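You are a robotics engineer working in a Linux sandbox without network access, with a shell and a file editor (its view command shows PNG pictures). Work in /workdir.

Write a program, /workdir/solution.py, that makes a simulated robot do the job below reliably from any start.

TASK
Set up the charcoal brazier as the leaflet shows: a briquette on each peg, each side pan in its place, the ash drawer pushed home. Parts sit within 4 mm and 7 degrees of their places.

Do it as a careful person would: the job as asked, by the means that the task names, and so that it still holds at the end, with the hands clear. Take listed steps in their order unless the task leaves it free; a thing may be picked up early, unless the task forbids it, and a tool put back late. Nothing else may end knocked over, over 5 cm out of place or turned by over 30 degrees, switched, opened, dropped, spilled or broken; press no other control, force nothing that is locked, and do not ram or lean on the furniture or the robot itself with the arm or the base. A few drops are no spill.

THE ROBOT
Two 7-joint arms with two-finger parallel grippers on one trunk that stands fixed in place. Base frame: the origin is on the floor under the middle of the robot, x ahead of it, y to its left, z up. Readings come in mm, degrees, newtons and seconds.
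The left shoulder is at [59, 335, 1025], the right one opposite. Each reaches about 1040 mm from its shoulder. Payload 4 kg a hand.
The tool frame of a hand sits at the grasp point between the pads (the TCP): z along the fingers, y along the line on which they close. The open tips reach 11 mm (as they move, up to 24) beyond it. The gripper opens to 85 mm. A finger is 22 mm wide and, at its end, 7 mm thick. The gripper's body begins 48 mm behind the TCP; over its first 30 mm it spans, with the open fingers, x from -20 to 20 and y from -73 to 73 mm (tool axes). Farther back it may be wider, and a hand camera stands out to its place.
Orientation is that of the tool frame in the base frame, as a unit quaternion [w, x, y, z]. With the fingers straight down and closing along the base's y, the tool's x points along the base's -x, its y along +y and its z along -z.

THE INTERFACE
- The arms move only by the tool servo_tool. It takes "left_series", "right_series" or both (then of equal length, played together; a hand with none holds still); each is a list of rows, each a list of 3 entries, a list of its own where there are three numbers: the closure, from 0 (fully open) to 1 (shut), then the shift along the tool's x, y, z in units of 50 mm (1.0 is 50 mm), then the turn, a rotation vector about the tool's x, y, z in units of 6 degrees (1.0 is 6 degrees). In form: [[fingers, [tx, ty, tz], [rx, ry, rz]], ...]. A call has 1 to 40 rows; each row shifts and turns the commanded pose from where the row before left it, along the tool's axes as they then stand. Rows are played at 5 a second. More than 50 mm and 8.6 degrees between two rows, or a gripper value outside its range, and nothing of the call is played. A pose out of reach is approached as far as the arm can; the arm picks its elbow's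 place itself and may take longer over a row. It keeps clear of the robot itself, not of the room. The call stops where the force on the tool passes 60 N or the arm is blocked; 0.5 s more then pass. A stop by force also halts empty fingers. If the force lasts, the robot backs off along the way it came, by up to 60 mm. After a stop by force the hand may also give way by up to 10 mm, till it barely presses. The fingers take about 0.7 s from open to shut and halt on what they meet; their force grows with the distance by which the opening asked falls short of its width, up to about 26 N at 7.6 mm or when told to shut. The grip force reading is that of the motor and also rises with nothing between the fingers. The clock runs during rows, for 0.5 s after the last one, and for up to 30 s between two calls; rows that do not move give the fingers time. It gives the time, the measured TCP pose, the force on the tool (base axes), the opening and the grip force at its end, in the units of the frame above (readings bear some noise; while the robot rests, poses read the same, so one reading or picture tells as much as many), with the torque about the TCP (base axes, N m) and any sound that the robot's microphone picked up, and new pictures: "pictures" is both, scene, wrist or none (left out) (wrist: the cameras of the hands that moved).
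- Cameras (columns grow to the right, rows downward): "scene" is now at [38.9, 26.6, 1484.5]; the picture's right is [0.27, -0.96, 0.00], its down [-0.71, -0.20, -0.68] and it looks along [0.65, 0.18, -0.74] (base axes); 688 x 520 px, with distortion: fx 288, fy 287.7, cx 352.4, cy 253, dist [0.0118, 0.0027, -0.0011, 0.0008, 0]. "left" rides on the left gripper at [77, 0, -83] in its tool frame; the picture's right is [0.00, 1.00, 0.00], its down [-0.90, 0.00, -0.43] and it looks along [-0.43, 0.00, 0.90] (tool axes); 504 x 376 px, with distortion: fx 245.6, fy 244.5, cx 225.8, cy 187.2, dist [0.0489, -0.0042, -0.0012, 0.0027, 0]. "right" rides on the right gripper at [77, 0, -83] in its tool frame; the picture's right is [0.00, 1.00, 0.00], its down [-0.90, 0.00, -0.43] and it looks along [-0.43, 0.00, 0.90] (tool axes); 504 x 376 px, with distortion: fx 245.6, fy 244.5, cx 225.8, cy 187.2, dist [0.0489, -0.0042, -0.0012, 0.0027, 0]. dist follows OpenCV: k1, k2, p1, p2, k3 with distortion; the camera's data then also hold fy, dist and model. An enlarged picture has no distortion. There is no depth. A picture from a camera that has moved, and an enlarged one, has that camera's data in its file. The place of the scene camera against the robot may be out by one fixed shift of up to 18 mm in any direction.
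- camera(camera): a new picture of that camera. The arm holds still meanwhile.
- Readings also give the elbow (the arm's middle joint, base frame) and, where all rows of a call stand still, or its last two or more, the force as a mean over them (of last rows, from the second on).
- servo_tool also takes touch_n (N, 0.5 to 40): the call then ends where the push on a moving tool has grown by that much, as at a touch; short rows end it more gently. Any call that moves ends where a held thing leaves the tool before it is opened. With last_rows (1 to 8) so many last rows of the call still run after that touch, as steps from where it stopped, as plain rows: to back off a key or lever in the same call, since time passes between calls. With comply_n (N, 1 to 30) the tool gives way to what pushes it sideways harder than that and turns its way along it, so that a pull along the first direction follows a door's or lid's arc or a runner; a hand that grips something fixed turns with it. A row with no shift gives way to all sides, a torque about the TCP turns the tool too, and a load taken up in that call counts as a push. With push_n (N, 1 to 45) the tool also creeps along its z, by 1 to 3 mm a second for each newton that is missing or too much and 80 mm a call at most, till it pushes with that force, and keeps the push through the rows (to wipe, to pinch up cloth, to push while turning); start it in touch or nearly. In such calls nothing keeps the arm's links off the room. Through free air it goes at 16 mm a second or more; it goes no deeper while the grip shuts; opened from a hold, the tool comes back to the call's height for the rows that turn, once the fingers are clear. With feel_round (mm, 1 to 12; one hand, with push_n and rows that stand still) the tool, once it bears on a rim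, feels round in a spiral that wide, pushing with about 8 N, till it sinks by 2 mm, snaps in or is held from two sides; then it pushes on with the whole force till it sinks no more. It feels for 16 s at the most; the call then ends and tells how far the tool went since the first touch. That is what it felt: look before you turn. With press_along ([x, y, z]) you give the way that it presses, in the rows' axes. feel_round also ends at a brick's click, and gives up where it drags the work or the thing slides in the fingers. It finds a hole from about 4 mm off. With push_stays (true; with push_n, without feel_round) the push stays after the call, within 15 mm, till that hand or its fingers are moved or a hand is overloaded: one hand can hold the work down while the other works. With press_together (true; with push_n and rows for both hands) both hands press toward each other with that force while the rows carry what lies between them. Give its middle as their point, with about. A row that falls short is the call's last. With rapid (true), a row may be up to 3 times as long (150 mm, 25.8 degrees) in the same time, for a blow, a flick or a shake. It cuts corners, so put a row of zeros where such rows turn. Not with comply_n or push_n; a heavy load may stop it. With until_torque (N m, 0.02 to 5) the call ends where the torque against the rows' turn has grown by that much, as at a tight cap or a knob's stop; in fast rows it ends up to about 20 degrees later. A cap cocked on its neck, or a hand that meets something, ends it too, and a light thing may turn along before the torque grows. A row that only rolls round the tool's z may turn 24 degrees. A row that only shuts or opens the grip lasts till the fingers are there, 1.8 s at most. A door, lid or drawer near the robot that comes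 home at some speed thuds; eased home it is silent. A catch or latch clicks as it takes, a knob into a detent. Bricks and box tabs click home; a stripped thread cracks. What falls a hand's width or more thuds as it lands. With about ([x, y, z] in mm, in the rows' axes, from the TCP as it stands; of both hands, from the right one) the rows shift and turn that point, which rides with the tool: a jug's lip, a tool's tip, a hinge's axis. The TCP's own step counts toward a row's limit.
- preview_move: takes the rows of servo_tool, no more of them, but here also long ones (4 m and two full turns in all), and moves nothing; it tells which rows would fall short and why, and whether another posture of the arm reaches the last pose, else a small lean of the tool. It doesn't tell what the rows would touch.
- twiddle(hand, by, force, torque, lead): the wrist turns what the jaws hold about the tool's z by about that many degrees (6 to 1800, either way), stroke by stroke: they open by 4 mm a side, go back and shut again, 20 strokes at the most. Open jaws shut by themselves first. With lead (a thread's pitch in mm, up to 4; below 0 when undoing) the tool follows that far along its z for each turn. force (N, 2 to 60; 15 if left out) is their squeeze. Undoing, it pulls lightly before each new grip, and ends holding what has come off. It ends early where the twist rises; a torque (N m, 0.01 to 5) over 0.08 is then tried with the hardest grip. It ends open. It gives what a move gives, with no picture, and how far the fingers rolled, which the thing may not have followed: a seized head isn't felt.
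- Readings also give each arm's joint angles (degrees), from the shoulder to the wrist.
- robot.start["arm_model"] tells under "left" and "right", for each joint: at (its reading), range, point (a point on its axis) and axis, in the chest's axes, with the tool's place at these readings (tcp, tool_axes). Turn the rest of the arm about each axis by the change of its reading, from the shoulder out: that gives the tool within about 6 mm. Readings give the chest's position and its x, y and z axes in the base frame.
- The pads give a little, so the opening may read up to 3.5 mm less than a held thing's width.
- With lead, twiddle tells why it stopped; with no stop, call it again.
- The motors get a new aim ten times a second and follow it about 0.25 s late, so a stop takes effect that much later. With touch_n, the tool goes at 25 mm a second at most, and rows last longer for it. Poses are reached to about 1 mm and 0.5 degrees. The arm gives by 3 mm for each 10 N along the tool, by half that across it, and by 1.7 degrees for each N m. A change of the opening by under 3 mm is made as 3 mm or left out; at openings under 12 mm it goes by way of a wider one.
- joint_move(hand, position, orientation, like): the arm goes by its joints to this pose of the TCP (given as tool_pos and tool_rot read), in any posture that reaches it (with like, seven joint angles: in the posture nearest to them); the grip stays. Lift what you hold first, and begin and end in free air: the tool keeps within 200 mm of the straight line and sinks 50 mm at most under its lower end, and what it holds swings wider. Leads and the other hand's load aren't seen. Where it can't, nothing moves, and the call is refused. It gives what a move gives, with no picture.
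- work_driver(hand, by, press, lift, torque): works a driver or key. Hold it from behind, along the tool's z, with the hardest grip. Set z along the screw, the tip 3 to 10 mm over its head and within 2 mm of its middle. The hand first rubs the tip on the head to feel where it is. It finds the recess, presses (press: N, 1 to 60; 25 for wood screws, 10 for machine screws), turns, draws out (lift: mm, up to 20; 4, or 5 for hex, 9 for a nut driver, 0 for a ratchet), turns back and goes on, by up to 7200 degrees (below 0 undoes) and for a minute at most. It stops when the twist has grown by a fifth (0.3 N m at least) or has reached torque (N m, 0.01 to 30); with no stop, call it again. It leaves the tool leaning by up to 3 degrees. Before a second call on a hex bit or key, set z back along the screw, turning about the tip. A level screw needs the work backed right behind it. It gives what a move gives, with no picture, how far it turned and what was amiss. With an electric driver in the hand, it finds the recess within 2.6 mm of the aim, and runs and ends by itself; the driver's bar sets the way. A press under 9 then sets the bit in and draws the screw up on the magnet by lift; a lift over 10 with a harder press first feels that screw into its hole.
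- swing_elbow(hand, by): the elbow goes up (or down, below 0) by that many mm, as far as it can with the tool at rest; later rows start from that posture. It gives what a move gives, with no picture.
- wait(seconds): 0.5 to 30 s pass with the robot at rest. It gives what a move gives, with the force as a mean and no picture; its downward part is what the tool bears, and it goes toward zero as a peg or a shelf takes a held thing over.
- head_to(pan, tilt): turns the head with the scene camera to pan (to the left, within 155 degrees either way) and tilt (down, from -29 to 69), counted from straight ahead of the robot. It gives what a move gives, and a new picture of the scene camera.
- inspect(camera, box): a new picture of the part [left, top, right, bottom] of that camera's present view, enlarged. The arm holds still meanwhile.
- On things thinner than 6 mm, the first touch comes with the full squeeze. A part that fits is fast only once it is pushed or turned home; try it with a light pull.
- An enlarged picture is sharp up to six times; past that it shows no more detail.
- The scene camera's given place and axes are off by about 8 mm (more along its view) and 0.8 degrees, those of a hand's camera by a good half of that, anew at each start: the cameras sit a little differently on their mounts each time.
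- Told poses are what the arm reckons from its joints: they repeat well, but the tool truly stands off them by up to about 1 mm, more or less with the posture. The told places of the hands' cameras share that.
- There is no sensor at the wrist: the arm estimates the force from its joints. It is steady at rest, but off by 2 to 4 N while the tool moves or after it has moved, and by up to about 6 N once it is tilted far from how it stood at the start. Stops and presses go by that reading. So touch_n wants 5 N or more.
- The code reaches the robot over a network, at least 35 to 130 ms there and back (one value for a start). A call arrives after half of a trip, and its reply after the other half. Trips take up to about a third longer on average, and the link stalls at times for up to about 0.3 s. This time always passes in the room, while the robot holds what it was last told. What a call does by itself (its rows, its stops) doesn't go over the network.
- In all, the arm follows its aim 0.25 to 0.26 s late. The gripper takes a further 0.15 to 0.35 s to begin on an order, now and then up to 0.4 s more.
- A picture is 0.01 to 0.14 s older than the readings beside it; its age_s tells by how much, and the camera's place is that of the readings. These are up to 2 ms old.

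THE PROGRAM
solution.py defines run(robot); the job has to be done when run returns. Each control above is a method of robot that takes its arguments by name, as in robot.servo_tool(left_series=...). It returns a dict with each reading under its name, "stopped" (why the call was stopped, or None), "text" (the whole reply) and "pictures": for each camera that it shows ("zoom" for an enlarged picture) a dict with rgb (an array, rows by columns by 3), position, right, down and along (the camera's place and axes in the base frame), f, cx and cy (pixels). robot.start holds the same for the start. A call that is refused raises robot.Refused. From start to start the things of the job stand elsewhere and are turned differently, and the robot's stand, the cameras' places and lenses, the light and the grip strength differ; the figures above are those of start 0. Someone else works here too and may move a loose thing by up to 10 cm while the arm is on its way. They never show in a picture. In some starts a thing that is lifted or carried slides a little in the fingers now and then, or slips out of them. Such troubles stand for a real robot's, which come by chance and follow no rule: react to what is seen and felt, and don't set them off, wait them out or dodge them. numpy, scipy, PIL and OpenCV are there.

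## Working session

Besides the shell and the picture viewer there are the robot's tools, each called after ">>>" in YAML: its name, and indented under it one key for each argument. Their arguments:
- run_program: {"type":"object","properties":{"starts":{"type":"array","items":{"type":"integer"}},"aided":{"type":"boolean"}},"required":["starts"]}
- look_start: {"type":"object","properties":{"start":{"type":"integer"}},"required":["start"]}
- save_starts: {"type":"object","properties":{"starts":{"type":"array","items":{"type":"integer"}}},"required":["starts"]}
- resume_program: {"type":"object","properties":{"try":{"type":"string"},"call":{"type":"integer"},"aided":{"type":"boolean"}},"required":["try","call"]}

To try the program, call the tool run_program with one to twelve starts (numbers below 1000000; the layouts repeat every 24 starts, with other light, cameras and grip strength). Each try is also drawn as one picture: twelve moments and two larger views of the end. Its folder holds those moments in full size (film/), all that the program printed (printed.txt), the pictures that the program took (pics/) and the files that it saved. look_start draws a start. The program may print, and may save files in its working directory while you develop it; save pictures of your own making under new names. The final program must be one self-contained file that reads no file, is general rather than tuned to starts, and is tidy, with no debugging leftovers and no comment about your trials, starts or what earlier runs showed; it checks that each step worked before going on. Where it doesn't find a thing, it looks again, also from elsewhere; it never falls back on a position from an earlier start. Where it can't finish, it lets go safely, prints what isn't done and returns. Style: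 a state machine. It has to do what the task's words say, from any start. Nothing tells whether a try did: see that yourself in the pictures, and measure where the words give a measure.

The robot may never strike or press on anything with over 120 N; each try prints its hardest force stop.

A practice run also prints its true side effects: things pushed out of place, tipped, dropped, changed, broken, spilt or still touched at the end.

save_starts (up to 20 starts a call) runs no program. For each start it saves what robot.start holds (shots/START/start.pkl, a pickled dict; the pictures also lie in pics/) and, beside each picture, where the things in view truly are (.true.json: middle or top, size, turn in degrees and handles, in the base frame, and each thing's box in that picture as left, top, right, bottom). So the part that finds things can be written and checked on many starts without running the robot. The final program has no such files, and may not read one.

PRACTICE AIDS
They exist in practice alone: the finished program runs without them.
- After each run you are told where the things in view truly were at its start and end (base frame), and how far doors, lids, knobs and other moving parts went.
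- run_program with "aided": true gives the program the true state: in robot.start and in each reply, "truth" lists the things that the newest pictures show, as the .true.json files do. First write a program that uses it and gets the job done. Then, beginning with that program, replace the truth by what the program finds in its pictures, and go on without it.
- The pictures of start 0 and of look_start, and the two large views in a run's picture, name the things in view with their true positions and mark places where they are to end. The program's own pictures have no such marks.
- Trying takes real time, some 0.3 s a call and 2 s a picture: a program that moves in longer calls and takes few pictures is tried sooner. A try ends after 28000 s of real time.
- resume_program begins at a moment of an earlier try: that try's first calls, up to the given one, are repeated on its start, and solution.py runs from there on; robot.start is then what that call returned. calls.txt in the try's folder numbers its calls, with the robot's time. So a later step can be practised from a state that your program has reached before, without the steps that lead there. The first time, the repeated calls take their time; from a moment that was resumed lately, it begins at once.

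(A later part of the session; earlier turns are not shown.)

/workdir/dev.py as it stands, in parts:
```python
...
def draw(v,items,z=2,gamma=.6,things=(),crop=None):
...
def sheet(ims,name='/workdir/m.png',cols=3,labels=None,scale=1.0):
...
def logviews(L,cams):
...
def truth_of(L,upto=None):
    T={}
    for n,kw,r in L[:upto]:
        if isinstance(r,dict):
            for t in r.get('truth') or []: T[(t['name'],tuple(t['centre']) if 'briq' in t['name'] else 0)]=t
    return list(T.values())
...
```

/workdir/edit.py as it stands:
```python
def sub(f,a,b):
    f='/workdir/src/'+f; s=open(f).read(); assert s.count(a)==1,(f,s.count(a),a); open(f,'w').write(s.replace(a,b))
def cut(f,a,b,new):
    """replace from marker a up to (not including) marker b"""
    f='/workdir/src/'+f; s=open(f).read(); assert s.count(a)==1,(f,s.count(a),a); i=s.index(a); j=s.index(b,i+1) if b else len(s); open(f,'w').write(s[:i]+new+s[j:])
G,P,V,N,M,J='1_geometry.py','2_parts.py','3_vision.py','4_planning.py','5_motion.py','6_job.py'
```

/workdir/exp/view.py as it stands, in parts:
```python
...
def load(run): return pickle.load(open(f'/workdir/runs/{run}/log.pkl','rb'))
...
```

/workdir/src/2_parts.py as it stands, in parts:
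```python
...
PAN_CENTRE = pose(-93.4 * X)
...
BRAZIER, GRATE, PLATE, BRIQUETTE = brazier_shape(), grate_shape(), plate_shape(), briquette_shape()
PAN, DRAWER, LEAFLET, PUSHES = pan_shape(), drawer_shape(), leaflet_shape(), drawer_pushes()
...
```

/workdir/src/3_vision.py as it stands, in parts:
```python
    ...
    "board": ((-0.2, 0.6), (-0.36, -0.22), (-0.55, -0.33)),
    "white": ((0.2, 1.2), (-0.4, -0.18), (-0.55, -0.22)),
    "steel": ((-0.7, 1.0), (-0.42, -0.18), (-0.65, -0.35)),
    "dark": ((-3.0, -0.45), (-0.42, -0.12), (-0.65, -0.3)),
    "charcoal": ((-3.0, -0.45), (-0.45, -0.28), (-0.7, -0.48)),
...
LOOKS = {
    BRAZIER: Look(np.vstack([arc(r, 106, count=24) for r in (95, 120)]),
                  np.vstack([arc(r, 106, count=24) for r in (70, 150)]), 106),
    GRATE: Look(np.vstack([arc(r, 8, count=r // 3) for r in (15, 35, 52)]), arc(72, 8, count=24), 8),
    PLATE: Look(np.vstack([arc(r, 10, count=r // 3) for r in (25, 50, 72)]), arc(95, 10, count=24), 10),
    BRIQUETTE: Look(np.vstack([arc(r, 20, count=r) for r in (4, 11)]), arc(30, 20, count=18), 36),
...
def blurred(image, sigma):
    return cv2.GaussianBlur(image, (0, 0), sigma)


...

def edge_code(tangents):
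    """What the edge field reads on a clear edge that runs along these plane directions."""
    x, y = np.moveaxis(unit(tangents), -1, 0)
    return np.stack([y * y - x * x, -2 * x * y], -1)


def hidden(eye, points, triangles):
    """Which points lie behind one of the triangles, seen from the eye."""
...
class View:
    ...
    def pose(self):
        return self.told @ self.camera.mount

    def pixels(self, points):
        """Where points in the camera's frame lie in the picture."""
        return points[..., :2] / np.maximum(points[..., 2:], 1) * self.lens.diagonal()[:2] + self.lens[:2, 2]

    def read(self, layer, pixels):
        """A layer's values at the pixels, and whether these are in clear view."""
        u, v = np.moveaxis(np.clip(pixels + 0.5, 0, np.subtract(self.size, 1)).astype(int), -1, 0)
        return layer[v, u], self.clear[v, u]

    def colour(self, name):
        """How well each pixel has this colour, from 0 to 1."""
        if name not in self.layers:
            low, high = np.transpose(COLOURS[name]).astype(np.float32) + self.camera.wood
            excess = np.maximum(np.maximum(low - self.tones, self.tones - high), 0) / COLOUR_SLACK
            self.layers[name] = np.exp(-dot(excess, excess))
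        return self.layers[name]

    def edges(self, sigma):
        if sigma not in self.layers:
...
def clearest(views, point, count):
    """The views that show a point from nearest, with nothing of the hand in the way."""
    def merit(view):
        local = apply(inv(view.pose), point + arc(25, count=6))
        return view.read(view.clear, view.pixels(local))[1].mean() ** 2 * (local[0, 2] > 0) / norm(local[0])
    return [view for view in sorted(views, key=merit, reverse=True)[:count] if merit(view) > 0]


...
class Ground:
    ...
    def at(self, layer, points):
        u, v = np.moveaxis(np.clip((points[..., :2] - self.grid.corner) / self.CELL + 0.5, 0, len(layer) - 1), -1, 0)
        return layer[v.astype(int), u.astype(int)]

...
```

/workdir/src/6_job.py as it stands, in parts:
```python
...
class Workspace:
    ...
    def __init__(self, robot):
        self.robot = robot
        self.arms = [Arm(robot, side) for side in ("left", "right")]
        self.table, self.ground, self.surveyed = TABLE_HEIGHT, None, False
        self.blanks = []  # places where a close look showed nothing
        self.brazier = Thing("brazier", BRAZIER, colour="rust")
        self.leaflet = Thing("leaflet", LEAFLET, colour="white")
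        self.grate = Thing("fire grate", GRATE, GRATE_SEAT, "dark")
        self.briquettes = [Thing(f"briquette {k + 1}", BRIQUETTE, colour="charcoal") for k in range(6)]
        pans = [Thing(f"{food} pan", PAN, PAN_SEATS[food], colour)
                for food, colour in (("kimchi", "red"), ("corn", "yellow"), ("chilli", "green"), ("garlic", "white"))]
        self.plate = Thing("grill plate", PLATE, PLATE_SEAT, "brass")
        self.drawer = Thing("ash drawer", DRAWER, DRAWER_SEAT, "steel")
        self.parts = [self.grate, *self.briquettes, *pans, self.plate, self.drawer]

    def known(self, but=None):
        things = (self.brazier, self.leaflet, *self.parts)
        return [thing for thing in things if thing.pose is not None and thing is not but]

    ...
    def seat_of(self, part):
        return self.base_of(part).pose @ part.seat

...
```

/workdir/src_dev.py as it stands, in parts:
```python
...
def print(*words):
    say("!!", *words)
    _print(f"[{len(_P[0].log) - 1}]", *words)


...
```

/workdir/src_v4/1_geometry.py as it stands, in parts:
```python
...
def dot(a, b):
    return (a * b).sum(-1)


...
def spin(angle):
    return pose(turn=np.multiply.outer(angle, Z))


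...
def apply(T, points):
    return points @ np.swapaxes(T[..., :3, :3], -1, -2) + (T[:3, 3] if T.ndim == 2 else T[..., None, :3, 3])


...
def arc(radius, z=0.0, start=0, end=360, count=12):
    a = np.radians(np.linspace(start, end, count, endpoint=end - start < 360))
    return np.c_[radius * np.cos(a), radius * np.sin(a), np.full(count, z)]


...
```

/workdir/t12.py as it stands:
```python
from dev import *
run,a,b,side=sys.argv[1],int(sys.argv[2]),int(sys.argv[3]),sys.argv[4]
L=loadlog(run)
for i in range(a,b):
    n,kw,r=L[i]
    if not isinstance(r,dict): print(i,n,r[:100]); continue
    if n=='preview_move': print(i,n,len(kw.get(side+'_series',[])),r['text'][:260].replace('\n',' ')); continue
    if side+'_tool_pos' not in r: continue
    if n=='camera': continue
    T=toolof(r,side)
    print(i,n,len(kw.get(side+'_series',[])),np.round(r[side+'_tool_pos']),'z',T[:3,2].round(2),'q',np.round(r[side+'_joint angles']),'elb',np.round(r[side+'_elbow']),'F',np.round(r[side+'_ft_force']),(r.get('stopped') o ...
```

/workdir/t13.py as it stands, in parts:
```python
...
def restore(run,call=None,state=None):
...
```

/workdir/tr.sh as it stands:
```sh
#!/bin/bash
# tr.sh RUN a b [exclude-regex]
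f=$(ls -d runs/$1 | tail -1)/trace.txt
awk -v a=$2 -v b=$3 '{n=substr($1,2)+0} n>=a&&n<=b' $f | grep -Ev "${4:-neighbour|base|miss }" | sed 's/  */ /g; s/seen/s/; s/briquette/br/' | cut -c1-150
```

```bash
cd /workdir && python3 t12.py 016_start128 505 556 right | cut -c1-330; ./tr.sh 016_start131 535 575 "base|find|neigh" | head
```

```text
506 servo_tool 3 [ 863. -220.  881.] z [ 0.42  0.31 -0.86] q [  6.  62.  15.  44. 142. -54. 132.] elb [ 429. -296. 1224.] F [-3. -0.  1.] 
507 preview_move 21 every row is in reach
508 servo_tool 22 [ 859. -158.  802.] z [ 0.57 -0.56 -0.6 ] q [ 43.  89.  77.  31. 152. -60. 112.] elb [ 376.  -52. 1026.] F [-1. -2.  2.] 
509 servo_tool 3 [ 863. -162.  797.] z [ 0.57 -0.55 -0.6 ] q [ 42.  90.  77.  30. 152. -60. 111.] elb [ 381.  -58. 1022.] F [-1. -3.  1.] 
511 servo_tool 9 [ 877. -175.  783.] z [ 0.58 -0.55 -0.6 ] q [ 39.  91.  77.  27. 151. -59. 111.] elb [ 394.  -74. 1012.] F [-1. -2. -0.] 
512 servo_tool 2 [ 878. -177.  782.] z [ 0.58 -0.55 -0.6 ] q [ 39.  91.  77.  26. 151. -59. 111.] elb [ 395.  -76. 1011.] F [-2. -2.  1.] 
513 servo_tool 3 [ 878. -176.  783.] z [ 0.58 -0.55 -0.6 ] q [ 38.  91.  77.  26. 151. -59. 111.] elb [ 395.  -76. 1011.] F [-1. -2.  1.] 
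514 servo_tool 4 [ 878. -177.  807.] z [ 0.58 -0.55 -0.6 ] q [ 39.  89.  77.  27. 151. -60. 113.] elb [ 395.  -75. 1027.] F [ 0. -2. -1.] 
515 preview_move 26 right hand would fall short: row 13, 14, 15, 16, 17, 18, 19, 20, 21, 22 (row 13: joint 5, 7 at its end (1 is at the shoulder); short by 4.0 mm and 2.0 degrees; another posture of the arm reaches the last pose)
516 preview_move 25 right hand would fall short: row 8, 9, 10, 11, 12, 13, 14, 15, 16, 17, 18, 19, 20, 21, 22, 23, 24, 25 (row 8: joint 5, 6 at its end (1 is at the shoulder); short by 18.0 mm and 6.0 degrees; another posture of the arm reaches the last pose)
517 servo_tool 11 [ 850. -191. 1071.] z [ 0.58 -0.55 -0.6 ] q [ 37.  68.  79.  22. 153. -77. 127.] elb [ 380. -102. 1176.] F [-1. -2. -0.] 
518 joint_move it found no way there; nothing moved
519 preview_move 19 every row is in reach
520 servo_tool 20 [ 878. -176.  808.] z [ 0.58 -0.55 -0.6 ] q [ 39.  89.  78.  28. 150. -60. 113.] elb [ 392.  -72. 1026.] F [-1. -3. -0.] 
522 servo_tool 2 [ 877. -176.  809.] z [ 0.55 -0.56 -0.63] q [ 36.  89.  78.  21. 150. -66. 110.] elb [ 406.  -91. 1026.] F [ 0. -2. -1.] 
523 servo_tool 13 [ 877. -176.  783.] z [ 0.55 -0.56 -0.62] q [ 36.  92.  79.  19. 150. -66. 107.] elb [ 408.  -94. 1007.] F [-0. -3.  2.] stopped in row 12 (right hand): the forc
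524 servo_tool 3 [ 877. -176.  783.] z [ 0.54 -0.56 -0.63] q [ 35.  91.  79.  18. 149. -66. 108.] elb [ 411.  -98. 1009.] F [-1. -2.  2.] 
525 servo_tool 6 [ 862. -160.  822.] z [ 0.54 -0.55 -0.64] q [ 39.  87.  78.  24. 149. -66. 112.] elb [ 393.  -73. 1038.] F [-2. -4.  2.] 
526 preview_move 9 every row is in reach
527 servo_tool 10 [ 838. -173.  857.] z [ 0.57 -0.11 -0.81] q [ 39.  65.  53.  62. 133. -38. 156.] elb [ 362.  -96. 1201.] F [-1. -2.  0.] 
528 servo_tool 3 [ 838. -173.  857.] z [ 0.57 -0.11 -0.81] q [ 39.  65.  53.  62. 133. -38. 156.] elb [ 362.  -96. 1201.] F [-1. -3.  0.] 
530 preview_move 19 right hand would fall short: row 12, 13, 14, 15, 16, 17 (row 12: joint 3, 7 at its end (1 is at the shoulder); short by 10.0 mm and 5.0 degrees; another posture of the arm reaches the last pose)
531 preview_move 22 every row is in reach
532 servo_tool 40 [ 847. -243.  844.] z [ 0.55  0.34 -0.76] q [ 18.  63.  45.  67.  92. -52.   9.] elb [ 421. -221. 1211.] F [-3. -1.  1.] 
533 servo_tool 25 [ 852. -283.  835.] z [ 0.47  0.58 -0.66] q [   2.   70.   37.   54.   89.  -68. -100.] elb [ 455. -323. 1169.] F [-2. -2.  0.] 
535 servo_tool 3 [ 852. -283.  836.] z [ 0.47  0.58 -0.66] q [   2.   69.   37.   54.   89.  -68. -100.] elb [ 455. -323. 1169.] F [-2. -2.  0.] 
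536 preview_move 18 right hand would fall short: row 15 (row 15: joint 7 at its end (1 is at the shoulder); short by 6.0 mm and 3.0 degrees; another posture of the arm reaches the last pose)
537 preview_move 24 every row is in reach
538 servo_tool 40 [ 877. -231.  836.] z [ 0.63  0.13 -0.77] q [ 27.  67.  53.  65.  96. -41.  80.] elb [ 410. -160. 1185.] F [-2. -2.  1.] 
539 servo_tool 29 [ 894. -196.  802.] z [ 0.65 -0.2  -0.73] q [ 37.  77.  60.  53. 130. -34. 168.] elb [ 394.  -89. 1114.] F [-2. -2.  2.] 
540 servo_tool 2 [ 899. -198.  797.] z [ 0.65 -0.2  -0.74] q [ 36.  78.  60.  51. 130. -34. 168.] elb [ 398.  -93. 1107.] F [-2. -2.  0.] 
542 servo_tool 9 [ 913. -202.  781.] z [ 0.65 -0.2  -0.74] q [ 34.  81.  61.  46. 130. -35. 165.] elb [ 410. -105. 1087.] F [-2. -2.  1.] 
543 servo_tool 2 [ 913. -202.  781.] z [ 0.65 -0.2  -0.73] q [ 34.  81.  61.  46. 130. -35. 165.] elb [ 410. -105. 1087.] F [-2. -2.  1.] 
544 servo_tool 2 [ 913. -202.  781.] z [ 0.65 -0.2  -0.73] q [ 34.  81.  61.  46. 130. -35. 165.] elb [ 410. -105. 1087.] F [-2. -2.  1.] 
545 servo_tool 3 [ 914. -201.  783.] z [ 0.65 -0.2  -0.74] q [ 34.  80.  61.  46. 130. -35. 166.] elb [ 411. -106. 1089.] F [-2. -1.  4.] 
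546 servo_tool 4 [ 913. -202.  806.] z [ 0.65 -0.2  -0.74] q [ 34.  79.  62.  46. 130. -37. 166.] elb [ 408. -106. 1102.] F [-2. -3. -0.] 
547 preview_move 23 right hand would fall short: row 7, 8, 9, 10, 11, 12, 13, 14, 15, 16, 17, 18, 19, 20, 21 (row 7: joint 5, 7 at its end (1 is at the shoulder); short by 10.0 mm and 5.0 degrees; another posture of the arm reaches the last pose)
548 preview_move 25 right hand would fall short: row 12, 13, 14, 15, 16, 17, 18, 19, 20, 21, 22, 23, 24, 25 (row 12: joint 5, 6 at its end (1 is at the shoulder); short by 16.0 mm and 8.0 degrees; another posture of the arm reaches the last pose)
549 servo_tool 11 [ 903. -205. 1072.] z [ 0.65 -0.2  -0.74] q [ 26.  63.  67.  22. 137. -68. 160.] elb [ 403. -173. 1212.] F [-3. -1.  1.] 
550 joint_move it found no way there; nothing moved
551 preview_move 19 every row is in reach
552 servo_tool 20 [ 913. -201.  804.] z [ 0.64 -0.21 -0.74] q [ 34.  79.  61.  46. 132. -37. 164.] elb [ 409. -107. 1101.] F [-2. -3. -1.] 
554 servo_tool 2 [ 918. -202.  803.] z [ 0.64 -0.22 -0.74] q [ 33.  80.  63.  43. 132. -39. 160.] elb [ 412. -110. 1092.] F [-2. -2.  0.] 
555 servo_tool 13 [ 918. -202.  783.] z [ 0.64 -0.22 -0.73] q [ 33.  82.  63.  43. 132. -38. 160.] elb [ 414. -109. 1080.] F [-2. -1.  2.] stopped in row 10 (right hand): the forc
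[561] examine garlic pan q0.56 s0.75 at[814.2 149.3 819.4] yaw-6.0 tilt12.6
[561] miss br 1 [0.1 1.2 0.3] -0.1 1.0
[561] miss br 2 [ 1.1 -1.2 0.2] 0.8 0.3
[561] miss br 3 [ 2. -0.8 -0. ] -0.6 0.5
[561] miss br 4 [-0. 0.8 -0.5] -0.6 1.4
[561] miss br 5 [-0.3 0.4 0.2] 1.3 1.5
[561] miss br 6 [-0.6 -1.5 -0.4] 0.9 1.2
[561] miss kimchi pan [ 2.2 -0.4 0. ] 0.7 2.4
[561] miss chilli pan [-1.2 0.4 1.6] -1.5 1.7
[561] miss garlic pan [ 2.5 -1.8 -6. ] -1.4 12.6
```

```bash
cd /workdir && cat dev.py && cat > t30.py <<'EOF'
from dev import *
import pickle
S=pickle.load(open('shots/0/start.pkl','rb')); print(S['arm_model']['right']['range'], S['arm_model']['left']['range'])
for run in sorted(glob.glob('runs/01[2-6]*')):
    try: L=pickle.load(open(run+'/log.pkl','rb'))
    except Exception: continue
    out=[]
    for side in ('left','right'):
        Q=np.array([[i]+r[side+'_joint angles'] for i,(n,kw,r) in enumerate(L) if isinstance(r,dict) and side+'_joint angles' in r])
        bad=abs(Q[:,5])>110
        segs=np.split(Q[:,0],np.flatnonzero(np.diff(bad))+1); flags=[b[0] for b in np.split(bad,np.flatnonzero(np.diff(bad))+1)]
        out.append(side[0]+':'+' '.join(f'{int(s[0])}-{int(s[-1])}' for s,f in zip(segs,flags) if f and s[-1]-s[0]>6)+f' q3max {abs(Q[:,3]).max():.0f} neg6 {(Q[:,6]<0).mean():.2f}')
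    print(run[5:],*out,'jm',[(i,isinstance(r,dict)) for i,(n,kw,r) in enumerate(L) if n=='joint_move'][:4])
EOF
python3 t30.py; ./tr.sh 016_start133 360 470 "base|neigh|miss" | grep -v "q0.[0-3]" | head -30
```

```text
"""offline helpers: from dev import *"""
import sys,time,pickle,glob,json,os
for _f in sorted(glob.glob('/workdir/src/*.py')): exec(compile(open(_f).read(),_f,'exec'))
from PIL import Image,ImageDraw
np.set_printoptions(suppress=True,precision=2,linewidth=200)
cv2.setNumThreads(1)
def toolof(r,h):
    T=pose(r[h+'_tool_pos']); T[:3,:3]=Rotation.from_quat(np.roll(r[h+'_tool_rot'],-1)).as_matrix(); return T
def draw(v,items,z=2,gamma=.6,things=(),crop=None):
    rgb=np.clip(np.exp(v.image)-10,0,255); rgb=(255*(rgb/255.)**gamma); rgb[...,2]+=40*(1-v.clear)
    im=cv2.resize(np.clip(rgb,0,255).astype('uint8'),None,fx=z,fy=z,interpolation=cv2.INTER_CUBIC)
    for it in items:
        S,T=it[:2]; col=it[2] if len(it)>2 else (0,255,255)
        px,_,sh=v.outline(S,T,slice(None)); k=np.flatnonzero(sh&(v.read(v.clear,px)[1]>0)); k=v.unhidden(S,T,things,k)
        for u in (px[k]+.5)*z-.5: cv2.circle(im,(int(round(u[0]*8)),int(round(u[1]*8))),6,col,-1,cv2.LINE_AA,3)
    if crop is not None:
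        c=(v.pixels(apply(inv(v.pose),crop[0]))*z).astype(int); h=crop[1]*z
        im=cv2.getRectSubPix(im,(2*h,2*h),(float(c[0]),float(c[1])))
    return im
def sheet(ims,name='/workdir/m.png',cols=3,labels=None,scale=1.0):
    ims=[Image.fromarray(np.asarray(i)) for i in ims]
    if scale!=1: ims=[i.resize((int(i.width*scale),int(i.height*scale)),Image.LANCZOS) for i in ims]
    w=max(i.width for i in ims);h=max(i.height for i in ims)
    o=Image.new('RGB',(w*cols,h*((len(ims)+cols-1)//cols)))
    for k,i in enumerate(ims):
        if labels is not None: ImageDraw.Draw(i).text((3,3),str(labels[k]),fill=(255,255,0))
        o.paste(i,(w*(k%cols),h*(k//cols)))
    o.save(name)
def loadlog(run):
    if not os.path.isdir(run): run=sorted(glob.glob(f'/workdir/runs/{run}'))[-1]
    L=pickle.load(open(run+'/log.pkl','rb'))
    for n,kw,r in L:
        if isinstance(r,dict) and r.get('pictures'):
            for p in r['pictures'].values(): p['rgb']=cv2.imdecode(p['rgb'],1)
    return L
def logviews(L,cams):
    out=[]; last=None
    for i,(n,kw,r) in enumerate(L):
        if not isinstance(r,dict): continue
        if 'left_tool_pos' in r: last=r
        if i and r.get('pictures'):
            for c,p in r['pictures'].items():
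                c=kw.get('camera',c)
                v=View(p,cams[c],*(() if c=='scene' else (toolof(last,c),last[c+'_finger_gap']))); v.call=i; out.append(v)
    return out
def truth_of(L,upto=None):
    T={}
    for n,kw,r in L[:upto]:
        if isinstance(r,dict):
            for t in r.get('truth') or []: T[(t['name'],tuple(t['centre']) if 'briq' in t['name'] else 0)]=t
    return list(T.values())
def newcams(): return {c:Camera(c) for c in('left','right','scene')}
[[-175.0, 175.0], [-126.0, 126.0], [-175.0, 175.0], [2.0, 145.0], [-175.0, 175.0], [-117.0, 117.0], [-175.0, 175.0]] [[-175.0, 175.0], [-126.0, 126.0], [-175.0, 175.0], [2.0, 145.0], [-175.0, 175.0], [-117.0, 117.0], [-175.0, 175.0]]
012_start31 l: q3max 54 neg6 0.00 r: q3max 120 neg6 0.00 jm []
012_start33 l: q3max 65 neg6 0.00 r: q3max 60 neg6 0.00 jm []
012_start38 l: q3max 86 neg6 0.02 r: q3max 116 neg6 0.00 jm []
012_start40 l: q3max 61 neg6 0.00 r: q3max 109 neg6 0.00 jm [(304, True)]
012_start43 l:239-246 432-462 q3max 149 neg6 0.04 r: q3max 41 neg6 0.00 jm [(384, True), (432, True)]
012_start44 l: q3max 53 neg6 0.00 r: q3max 151 neg6 0.01 jm []
013_start48 l: q3max 80 neg6 0.00 r: q3max 102 neg6 0.01 jm []
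013_start50 l: q3max 94 neg6 0.01 r: q3max 120 neg6 0.00 jm []
013_start53 l: q3max 41 neg6 0.00 r: q3max 109 neg6 0.00 jm []
013_start54 l: q3max 97 neg6 0.00 r:159-263 270-334 q3max 119 neg6 0.28 jm [(333, True), (345, True)]
013_start58 l: q3max 53 neg6 0.00 r: q3max 105 neg6 0.00 jm []
013_start60 l: q3max 70 neg6 0.02 r: q3max 102 neg6 0.00 jm []
014_start76 l:114-124 191-265 277-292 678-710 716-724 q3max 135 neg6 0.19 r: q3max 102 neg6 0.00 jm [(125, True), (333, True), (425, True), (725, True)]
014_start80 l: q3max 70 neg6 0.01 r: q3max 84 neg6 0.00 jm []
014_start87 l:516-542 q3max 103 neg6 0.08 r: q3max 88 neg6 0.00 jm [(543, True)]
014_start90 l:607-616 q3max 77 neg6 0.05 r: q3max 114 neg6 0.00 jm []
015_start100 l: q3max 133 neg6 0.01 r:269-437 q3max 100 neg6 0.14 jm [(227, True), (445, True), (803, True), (1087, True)]
015_start104 l:281-325 331-338 q3max 149 neg6 0.15 r: q3max 84 neg6 0.00 jm [(339, True)]
015_start111 l: q3max 150 neg6 0.01 r: q3max 84 neg6 0.00 jm [(222, True), (350, True)]
015_start114 l:319-346 q3max 105 neg6 0.08 r: q3max 116 neg6 0.00 jm [(358, True)]
016_start121 l: q3max 78 neg6 0.01 r: q3max 66 neg6 0.00 jm []
016_start123 l: q3max 141 neg6 0.00 r: q3max 74 neg6 0.02 jm [(275, True)]
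016_start124 l: q3max 78 neg6 0.01 r:303-349 368-450 456-512 529-538 547-642 q3max 103 neg6 0.55 jm [(472, False)]
016_start128 l:357-373 380-394 q3max 96 neg6 0.04 r:323-528 539-585 595-615 626-646 657-705 715-757 768-780 q3max 110 neg6 0.62 jm [(402, True), (518, False), (550, False), (576, False)]
016_start131 l: q3max 77 neg6 0.00 r: q3max 78 neg6 0.00 jm []
016_start133 l: q3max 87 neg6 0.00 r: q3max 67 neg6 0.00 jm []
[366] examine chilli pan q0.78 s0.85 at[348. 774.3 826.3] yaw134.4 tilt4.3
[372] !! garlic pan: not where it was
[378] find garlic pan 0.81 q0.42 s0.12 at[ 841.4 1077.1 826.9] yaw-130.3 tilt94.6
[387] find garlic pan 0.8 q0.56 s0.61 at[483.7 776.5 815.9] yaw44.3 tilt11.3
[387] find garlic pan 0.6 q0.46 s0.63 at[618.7 602.8 773.1] yaw-149.9 tilt9.2
[387] find garlic pan 0.59 q0.45 s0.65 at[627.9 587.6 772.8] yaw-136.2 tilt10.1
[387] find garlic pan 0.58 q0.45 s0.58 at[645.6 585.1 746.4] yaw-148.5 tilt8.3
[396] find garlic pan 0.8 q0.48 s0.48 at[483.2 772.8 812.5] yaw41.8 tilt4.5
[396] find garlic pan 0.61 q0.54 s0.73 at[651.7 576.4 750.1] yaw-138.7 tilt0.0
[396] find garlic pan 0.58 q0.63 s0.91 at[662.1 507.5 790.7] yaw139.2 tilt29.9
[396] find garlic pan 0.54 q0.57 s1.00 at[697. 481.1 765.9] yaw-69.8 tilt30.0
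[396] find garlic pan 0.51 q0.45 s0.75 at[677.5 558.1 747.3] yaw-118.8 tilt0.0
[396] find garlic pan 0.49 q0.54 s0.32 at[494.5 464.4 779.8] yaw-87.2 tilt43.4
[402] !! garlic pan: not where it was
[408] find garlic pan 0.68 q0.56 s0.93 at[650.9 579.7 747.3] yaw-139.3 tilt0.0
[408] find garlic pan 0.58 q0.42 s0.93 at[660.5 574.2 772.2] yaw-136.3 tilt9.1
[417] find garlic pan 0.8 q0.56 s0.55 at[488.6 771.9 812.8] yaw42.6 tilt8.3
[417] find garlic pan 0.62 q0.45 s0.65 at[635.6 601.3 745.6] yaw-156.7 tilt3.5
[417] find garlic pan 0.6 q0.45 s0.64 at[634.4 581.2 771.6] yaw-136.3 tilt8.7
[417] find garlic pan 0.59 q0.40 s0.63 at[628.3 590.9 775.3] yaw-139.7 tilt0.0
[426] find garlic pan 0.8 q0.54 s0.64 at[480. 772.5 815.5] yaw46.2 tilt4.7
[426] find garlic pan 0.6 q0.60 s0.74 at[651.7 577.1 750.7] yaw-138.6 tilt1.3
[426] find garlic pan 0.58 q0.64 s0.93 at[662. 507.4 790.6] yaw140.1 tilt29.9
[426] find garlic pan 0.54 q0.57 s1.00 at[693.5 483.4 768.1] yaw-67.2 tilt29.9
[426] find garlic pan 0.5 q0.44 s0.75 at[677.4 558.1 747.2] yaw-118.9 tilt0.0
[426] find garlic pan 0.49 q0.53 s0.34 at[497.2 469. 784.8] yaw-83.2 tilt43.8
[432] !! garlic pan: not where it was
[438] find garlic pan 0.69 q0.58 s0.85 at[655.4 580.9 747.4] yaw-138.4 tilt6.5
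[444] examine garlic pan q0.68 s0.92 at[650.4 577.3 747.4] yaw-138.6 tilt2.8
[444] move left tilt3 w42 at[11. 0. 19.] c0.8 off9 1
```

```bash
cd /workdir && cat > t31.py <<'EOF'
from t13 import *
ims=[];lab=[]
for run,a,b in(('016_start133',366,372),('016_start133',372,378),('016_start131',506,516)):
    job,L,S,cams=restore(run,a)
    V=logviews([L[0]]+L[a+1:b+1],cams)[:2]
    t=[t for n,kw,r in L[a:b+1] if isinstance(r,dict) for t in r.get('truth') or [] if 'garlic' in t['name']][-1]
    T=pose(np.array(t['centre'])-[0,0,18])@spin(t['yaw']-90)
    for v in V:
        im=draw(v,[],z=2,crop=(np.array(t['centre']),110)); 
        c=(v.pixels(apply(inv(v.pose),np.array(t['centre'])))*2); 
        w=cv2.resize((np.dstack([v.colour('white'),v.colour('board'),v.colour('steel')])*255).astype('uint8'),None,fx=2,fy=2); w=cv2.getRectSubPix(w,(440,440),(float(c[0]),float(c[1])))
        ims+=[im,w]; lab+=[run,'white/board/steel']
sheet(ims,cols=4,labels=lab,scale=.8)
EOF
python3 t31.py; ./tr.sh 016_start133 366 374 "base|miss|neigh"; grep -n "examine garlic" runs/016_start133/trace.txt
```

```text
[366] examine chilli pan q0.78 s0.85 at[348. 774.3 826.3] yaw134.4 tilt4.3
[372] examine garlic pan q0.16 s0.97 at[ 551.7 1228.4 771.3] yaw169.2 tilt31.5
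[372] !! garlic pan: not where it was
248:[372]    examine garlic pan q0.16 seen0.97 at[ 551.7 1228.4  771.3] yaw169.2 tilt31.5
275:[402]    examine garlic pan q0.06 seen0.97 at[657.3 500.9 802.3] yaw146.9 tilt34.7
306:[432]    examine garlic pan q0.08 seen0.97 at[660.4 486.3 788.4] yaw149.8 tilt35.5
311:[444]    examine garlic pan q0.68 seen0.92 at[650.4 577.3 747.4] yaw-138.6 tilt2.8
321:[467]    examine garlic pan q0.73 seen0.83 at[480.3 772.4 826.2] yaw46.9 tilt0.0
```

View /workdir/m.png

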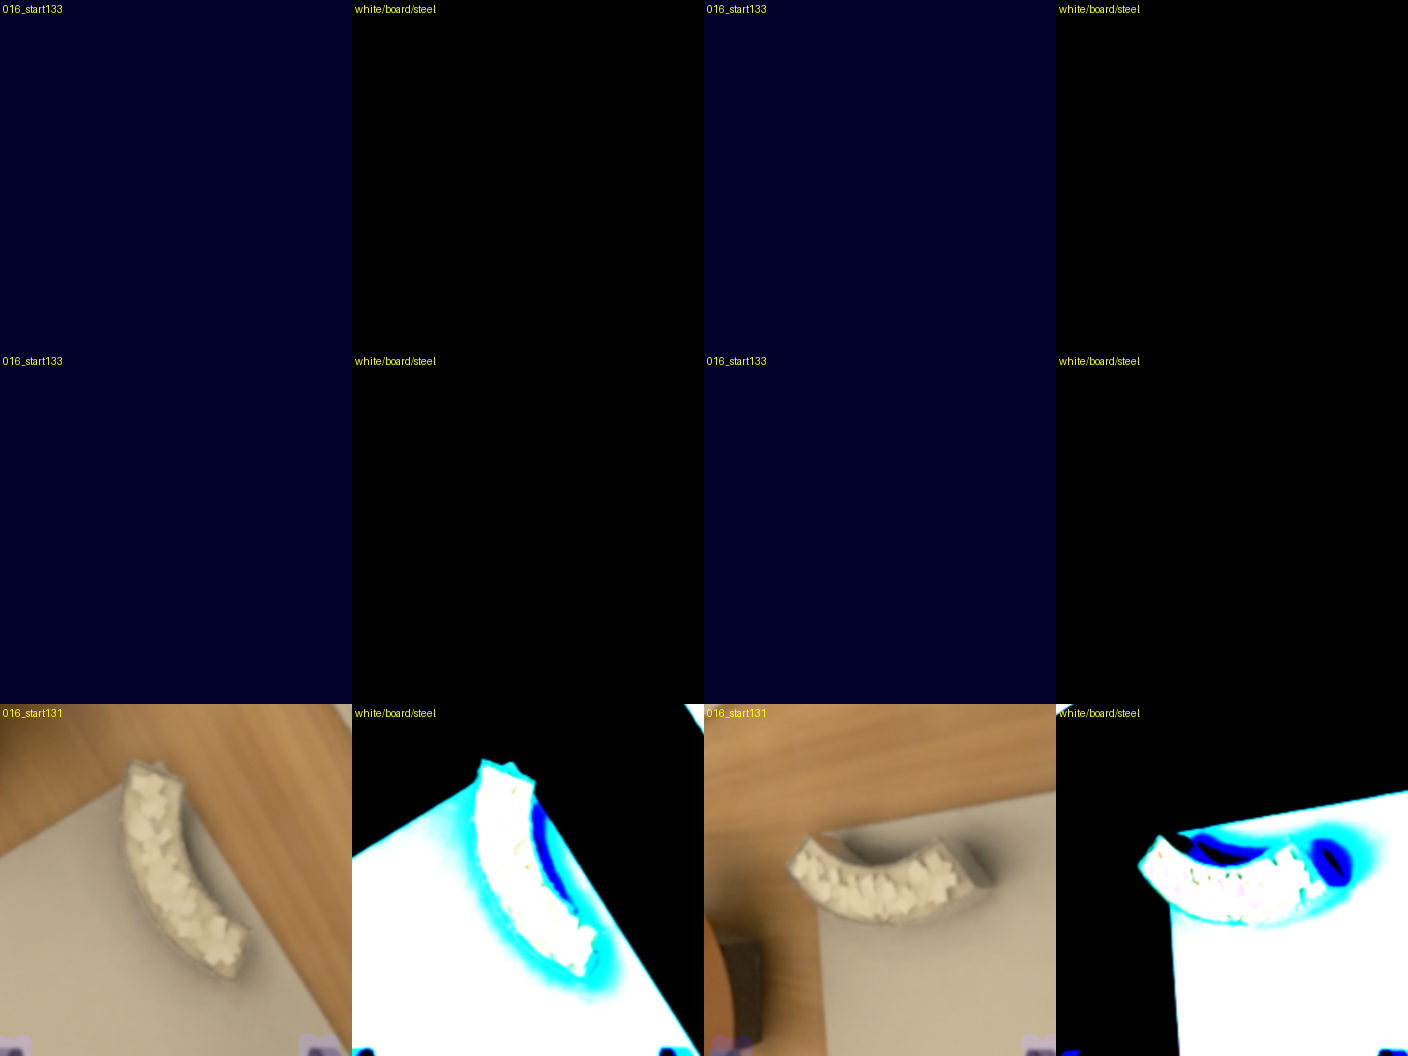

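```bash
cd /workdir && cat t11.py; cat > t32.py <<'EOF'
from t13 import *
from multiprocessing import Pool
def lump(v,s0,s1):
    g=blurred(v.tones[...,0],s0) if s0 else v.tones[...,0]
    gx,gy=(cv2.Sobel(g,cv2.CV_32F,*o,scale=1/8) for o in((1,0),(0,1)))
    a,b,c=(blurred(x,s1) for x in(gx*gx,gy*gy,gx*gy))
    return np.sqrt(np.maximum((a+b)/2-np.hypot((a-b)/2,c),0))
def one(run):
    try: job,L,S,cams=restore(run,0,'choose')
    except Exception as e: return run,None
    V=logviews(L[:S['call']+1],cams); tr=truth_of(L,S['call'])
    t=[t for t in tr if 'garlic' in t['name']][0]; T=pose(np.array(t['centre'])-[0,0,18])@spin(t['yaw']-90)
    core=apply(T,apply(PAN_CENTRE,np.vstack([arc(r,34,-36,36,20) for r in(97,105,113)])))
    vs=clearest(V,np.array(t['centre']),3); out=[]
    for v in vs:
        px=v.pixels(apply(inv(v.pose),core)); l=lump(v,0.7,2); m=v.colour('board')>.8; m=cv2.erode(m.astype('uint8')*v.clear,np.ones((9,9)))>0
        val=v.read(l,px)[0]
        out.append(f"d{norm(v.pose[:3,3]-t['centre']):.0f} g{np.percentile(val,[20,50])*1000} b{(np.percentile(l[m],[50,85])*1000) if m.any() else 0} dL{np.median(v.read(v.tones,px)[0],0)-np.median(v.tones[m],0)}")
    v=vs[0]; c=v.pixels(apply(inv(v.pose),np.array(t['centre'])))*2
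    w=cv2.resize(np.clip(lump(v,.7,2)*255/.012,0,255).astype('uint8'),None,fx=2,fy=2); w=cv2.getRectSubPix(w,(300,300),(float(c[0]),float(c[1])))
    return run,(out,draw(v,[],z=2,crop=(np.array(t['centre']),75)),np.dstack([w]*3))
runs=[r[5:] for r in sorted(glob.glob('runs/01[236]*'))]
np.set_printoptions(precision=1)
R=[r for r in Pool(2,maxtasksperchild=1).map(one,runs,1) if r[1]]
for run,(o,a,b) in R: print(run[4:],*[x.split(' dL')[0] for x in o[:2]],sep=' | ')
sheet([x for run,(o,a,b) in R[::2] for x in(a,b)],cols=6,labels=[run for run,_ in R[::2] for _ in(0,1)],scale=.75)
EOF
python3 t32.py
```

```text
"""survey finds on logged views"""
from t6 import *
import dev
from multiprocessing import Pool
class Fake:
    def __init__(s,L): s.start=L[0][2]
def one(run):
    L,tr,cams,B=setup(run); n=[int(re.match(r'\[(\d+)',l)[1]) for l in tr if ' find ' in l][0]
    V=logviews(L[:n+1],cams); j=Job(Fake(L)); j.brazier.pose=B; j.table=B[2,3]; j.ground=Ground(B[:3,3]); j.ground.note(V); j.ground.find_edge(); TT=truth_of(L,n+1); out=[run]
    def say(*w):
        if w[0].strip()=='find': out.append(f'   {w[1][:11]:11s} {w[2]} q{w[3].quality:.2f} '+err([t for t in [j.leaflet]+j.parts if t.name==w[1]][0].shape,w[3].pose,TT))
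    dev.say=say; t0=time.time()
    O=Overhead(V,j.brazier.centre,720,4); j.find(j.leaflet,O,(0,))
    for p in j.parts[::-1]:
        if not j.find(p,O,ON_TABLE): out.append('MISSING '+p.name)
    return out+[f'{time.time()-t0:.0f}s']
for o in Pool(2).map(one,sys.argv[1:]): print('\n'.join(o))
start31 | d380 g[0.9 8.9] b[1.1 2.4] | d401 g[13.1 20.5] b[ 3.9 12.6]
start33 | d424 g[31.6 36.8] b[2.9 6.4] | d449 g[13.5 20.3] b[3.4 9.8]
start38 | d461 g[ 9.68188848 15.06344415] b[2.74110353 8.04249644] | d492 g[10.17820854 14.23879759] b[2.21108261 9.11332234]
start40 | d465 g[11.74003482 16.96586888] b[3.3510637  8.76155943] | d480 g[19.31557171 24.79583956] b[ 2.42569158 10.74799802]
start43 | d354 g[ 6.84990659 21.60772029] b[ 7.62279239 16.69920869] | d417 g[ 7.4126075  15.14475467] b[3.90372006 9.7723729 ]
start44 | d346 g[ 2.86394409 17.04087202] b[ 6.2602316  10.93408708] | d411 g[13.22272476 20.67114227] b[ 5.08446502 13.37232948]
start48 | d461 g[11.04127429 16.63799863] b[4.09128051 7.89381228] | d463 g[13.3526247  16.73896983] b[3.92490765 7.94395292]
start50 | d392 g[12.55419198 16.38390031] b[4.2833914  8.59620478] | d439 g[13.10145296 17.68518705] b[3.54919513 9.97644383]
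start53 | d413 g[12.73528971 18.64459179] b[ 2.5894139  17.32497849] | d420 g[14.38250206 20.54069657] b[3.22227995 8.50194371]
start54 | d422 g[10.26813611 26.18749533] b[4.38808976 9.99363433] | d480 g[15.63409753 19.96896509] b[3.24281352 8.14211974]
start58 | d435 g[15.18846825 21.05478756] b[ 4.76463255 15.27998094] | d460 g[10.70310492 16.10136032] b[ 2.48862803 10.81778901]
start60 | d344 g[ 0.95534252 15.23464685] b[ 7.08539737 17.58271214] | d413 g[15.43086246 23.42952695] b[4.23360756 8.17447854]
start121 | d469 g[10.65698601 15.84274229] b[4.60616616 8.78923866] | d466 g[10.71653794 15.32486361] b[4.1373095 9.1270362]
start123 | d433 g[12.5633914  16.39814768] b[ 6.72784401 35.67981329] | d465 g[18.6069455  25.30210093] b[17.90423132 25.00931229]
start124 | d490 g[11.83727402 16.70047827] b[3.06560053 9.15260697] | d492 g[11.4867853  16.52062219] b[3.31441383 9.20518609]
start128 | d502 g[11.78348511 14.97769868] b[2.27146968 5.66934168] | d513 g[11.62274089 14.44169041] b[2.21512932 7.27356127]
start131 | d447 g[17.8212788  21.81991283] b[ 2.77300342 15.96836671] | d453 g[12.15370204 15.65456437] b[ 3.50416033 12.37586625]
start133 | d348 g[ 6.00255709 17.7787235 ] b[ 7.69900298 16.92253882] | d408 g[ 5.07923365 12.09884463] b[ 4.54782322 12.21364029]
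```

View /workdir/m.png

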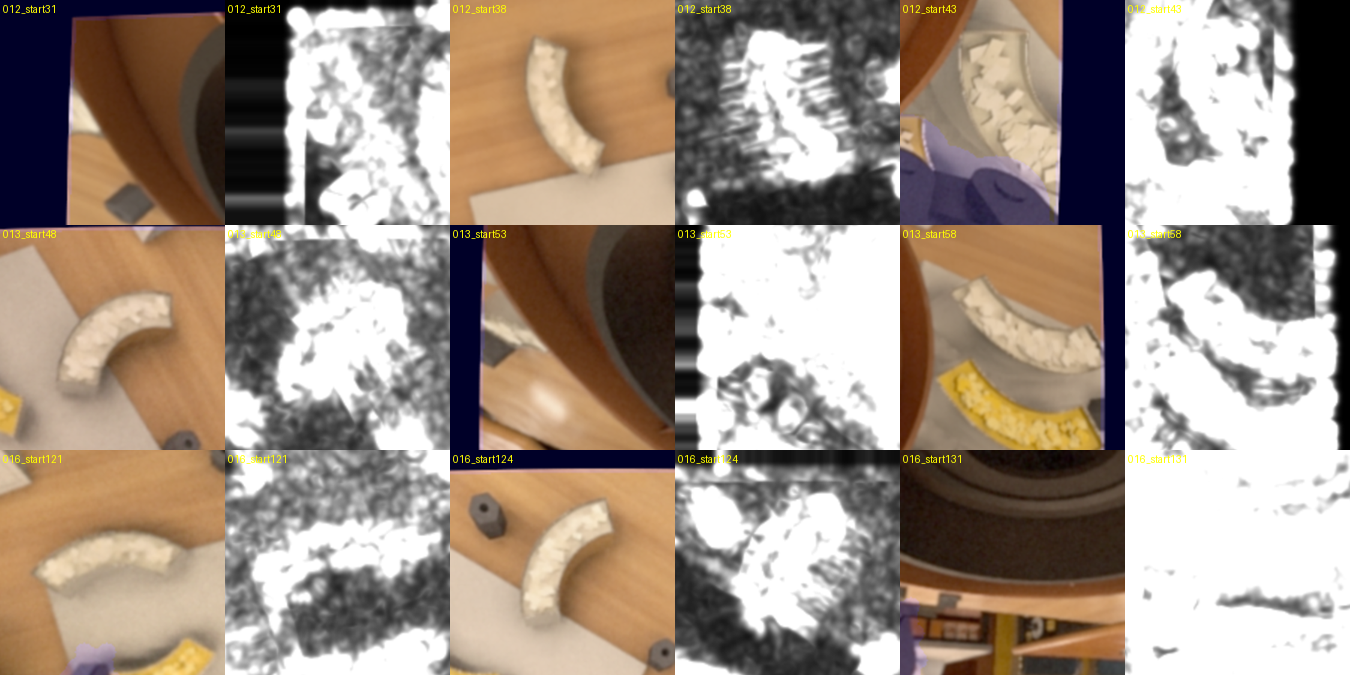

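```bash
cd /workdir && cat > e.py <<'EOF'
from edit import *
sub(V,'''    "white": ((0.2, 1.2), (-0.4, -0.18), (-0.55, -0.22)),
''','''    "white": ((0.2, 1.2), (-0.4, -0.18), (-0.55, -0.22)),
    "garlic": ((-0.1, 1.2), (-0.4, -0.15), (-0.55, -0.18)),
''')
sub(V,'''            self.layers[name] = np.exp(-dot(excess, excess))
''','''            self.layers[name] = np.exp(-dot(excess, excess))
            if name == "garlic":  # it has the colour of the boards, but is chopped
                self.layers[name] *= lumpiness(self.tones[..., 0])
''')
sub(V,'''def edge_code(tangents):''','''def lumpiness(image):
    """From 0 on smooth surfaces and along straight edges to 1 where there is contrast in all directions."""
    gx, gy = (cv2.Sobel(blurred(image, 0.7), cv2.CV_32F, *order, scale=1 / 8) for order in ((1, 0), (0, 1)))
    xx, yy, xy = (blurred(values, 2) for values in (gx * gx, gy * gy, gx * gy))
    return np.clip(((xx + yy) / 2 - np.hypot((xx - yy) / 2, xy)) / 0.011 ** 2 - 0.2, 0, 1)


def edge_code(tangents):''')
sub(J,'("garlic", "white")','("garlic", "garlic")')
EOF
python3 e.py; cat > t33.py <<'EOF'
"""colour share of examine fits, and of pans fitted to their empty seats"""
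from t13 import *
import re
from multiprocessing import Pool
def tint(shape,colour,at,views,things):
    pts=apply(at,LOOKS[shape].core); tot=np.zeros(2)
    for v in views:
        val,clear=v.read(v.colour(colour),v.pixels(apply(inv(v.pose),pts)))
        for t in things:
            if norm(t.centre-at[:3,3])<300: clear=clear*~hidden(v.pose[:3,3],pts,apply(t.pose,t.shape.triangles))
        tot+=[(val*clear).sum(),clear.sum()]
    return tot[0]/max(tot[1],1),tot[1]/len(pts)/len(views)
def one(run):
    try: job,L,S,cams=restore(run,0,'choose')
    except Exception: return []
    snaps=pickle.load(open(f'runs/{run}/snaps.pkl','rb'))[0]; out=[]
    for s,n in zip(snaps,snaps[1:]):
        if s['state']!='examine' or n['state'] in('search','finish'): continue
        for t in [job.brazier,job.leaflet,*job.parts]: t.pose,t.seat,t.seated,t.setbacks=n['things'][t.name]
        part=[t for t in job.parts if t.name==s['part']][0]
        V=logviews([L[0]]+L[s['call']+1:n['call']+1],cams)
        if not V: continue
        col='dark' if part.shape is BRIQUETTE else part.colour
        out.append((col+('/br' if part.shape is BRIQUETTE else ''),run,n['call'],*tint(part.shape,col,part.pose,V,job.known(part))))
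        if part is job.briquettes[2] and part.seated:
            for p in job.parts[7:11]: out.append(('EMPTY '+p.colour,run,n['call'],*tint(PAN,p.colour,job.seat_of(p),V,job.known(p))))
    return out
R=sum(Pool(2,maxtasksperchild=1).map(one,[r[5:] for r in sorted(glob.glob('runs/01[2356]*'))],1),[])
for c in sorted({r[0] for r in R}):
    x=sorted([r for r in R if r[0]==c and r[4]>.2],key=lambda r:r[3]*(-1 if 'EMPTY' in c else 1))
    print(c,len(x),'median %.2f'%x[len(x)//2][3],' '.join(f'{r[1][4:]}:{r[2]}={r[3]:.2f}' for r in x[:5]))
EOF
time python3 t33.py
```

```text
EMPTY garlic 16 median 0.03 start128:262=0.08 start54:239=0.07 start48:371=0.06 start131:317=0.06 start58:172=0.05
EMPTY green 17 median 0.00 start44:249=0.00 start40:254=0.00 start60:224=0.00 start53:203=0.00 start133:190=0.00
EMPTY red 14 median 0.08 start53:203=0.13 start43:137=0.13 start38:327=0.12 start60:224=0.11 start131:317=0.10
EMPTY yellow 18 median 0.00 start50:300=0.05 start60:224=0.01 start123:271=0.00 start133:190=0.00 start38:327=0.00
brass 36 median 0.94 start54:619=0.83 start124:597=0.84 start38:495=0.85 start58:456=0.86 start54:588=0.88
dark 46 median 1.00 start33:105=0.94 start121:106=0.98 start121:84=0.98 start53:115=0.98 start40:114=0.98
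dark/br 276 median 0.98 start50:352=0.75 start48:204=0.76 start43:199=0.83 start124:340=0.86 start38:163=0.87
garlic 63 median 0.83 start131:561=0.00 start131:585=0.00 start131:597=0.00 start131:573=0.00 start131:603=0.00
green 40 median 0.96 start50:436=0.85 start40:431=0.92 start124:486=0.93 start124:510=0.93 start44:362=0.93
red 39 median 0.95 start114:513=0.67 start38:333=0.76 start114:539=0.83 start60:287=0.84 start58:318=0.86
steel 31 median 0.95 start133:528=0.63 start123:694=0.65 start44:491=0.69 start54:647=0.73 start31:534=0.75
yellow 42 median 0.92 start131:406=0.76 start58:346=0.79 start60:338=0.79 start44:311=0.82 start58:324=0.83
real	0m17.379s
user	0m31.206s
sys	0m1.665s
```

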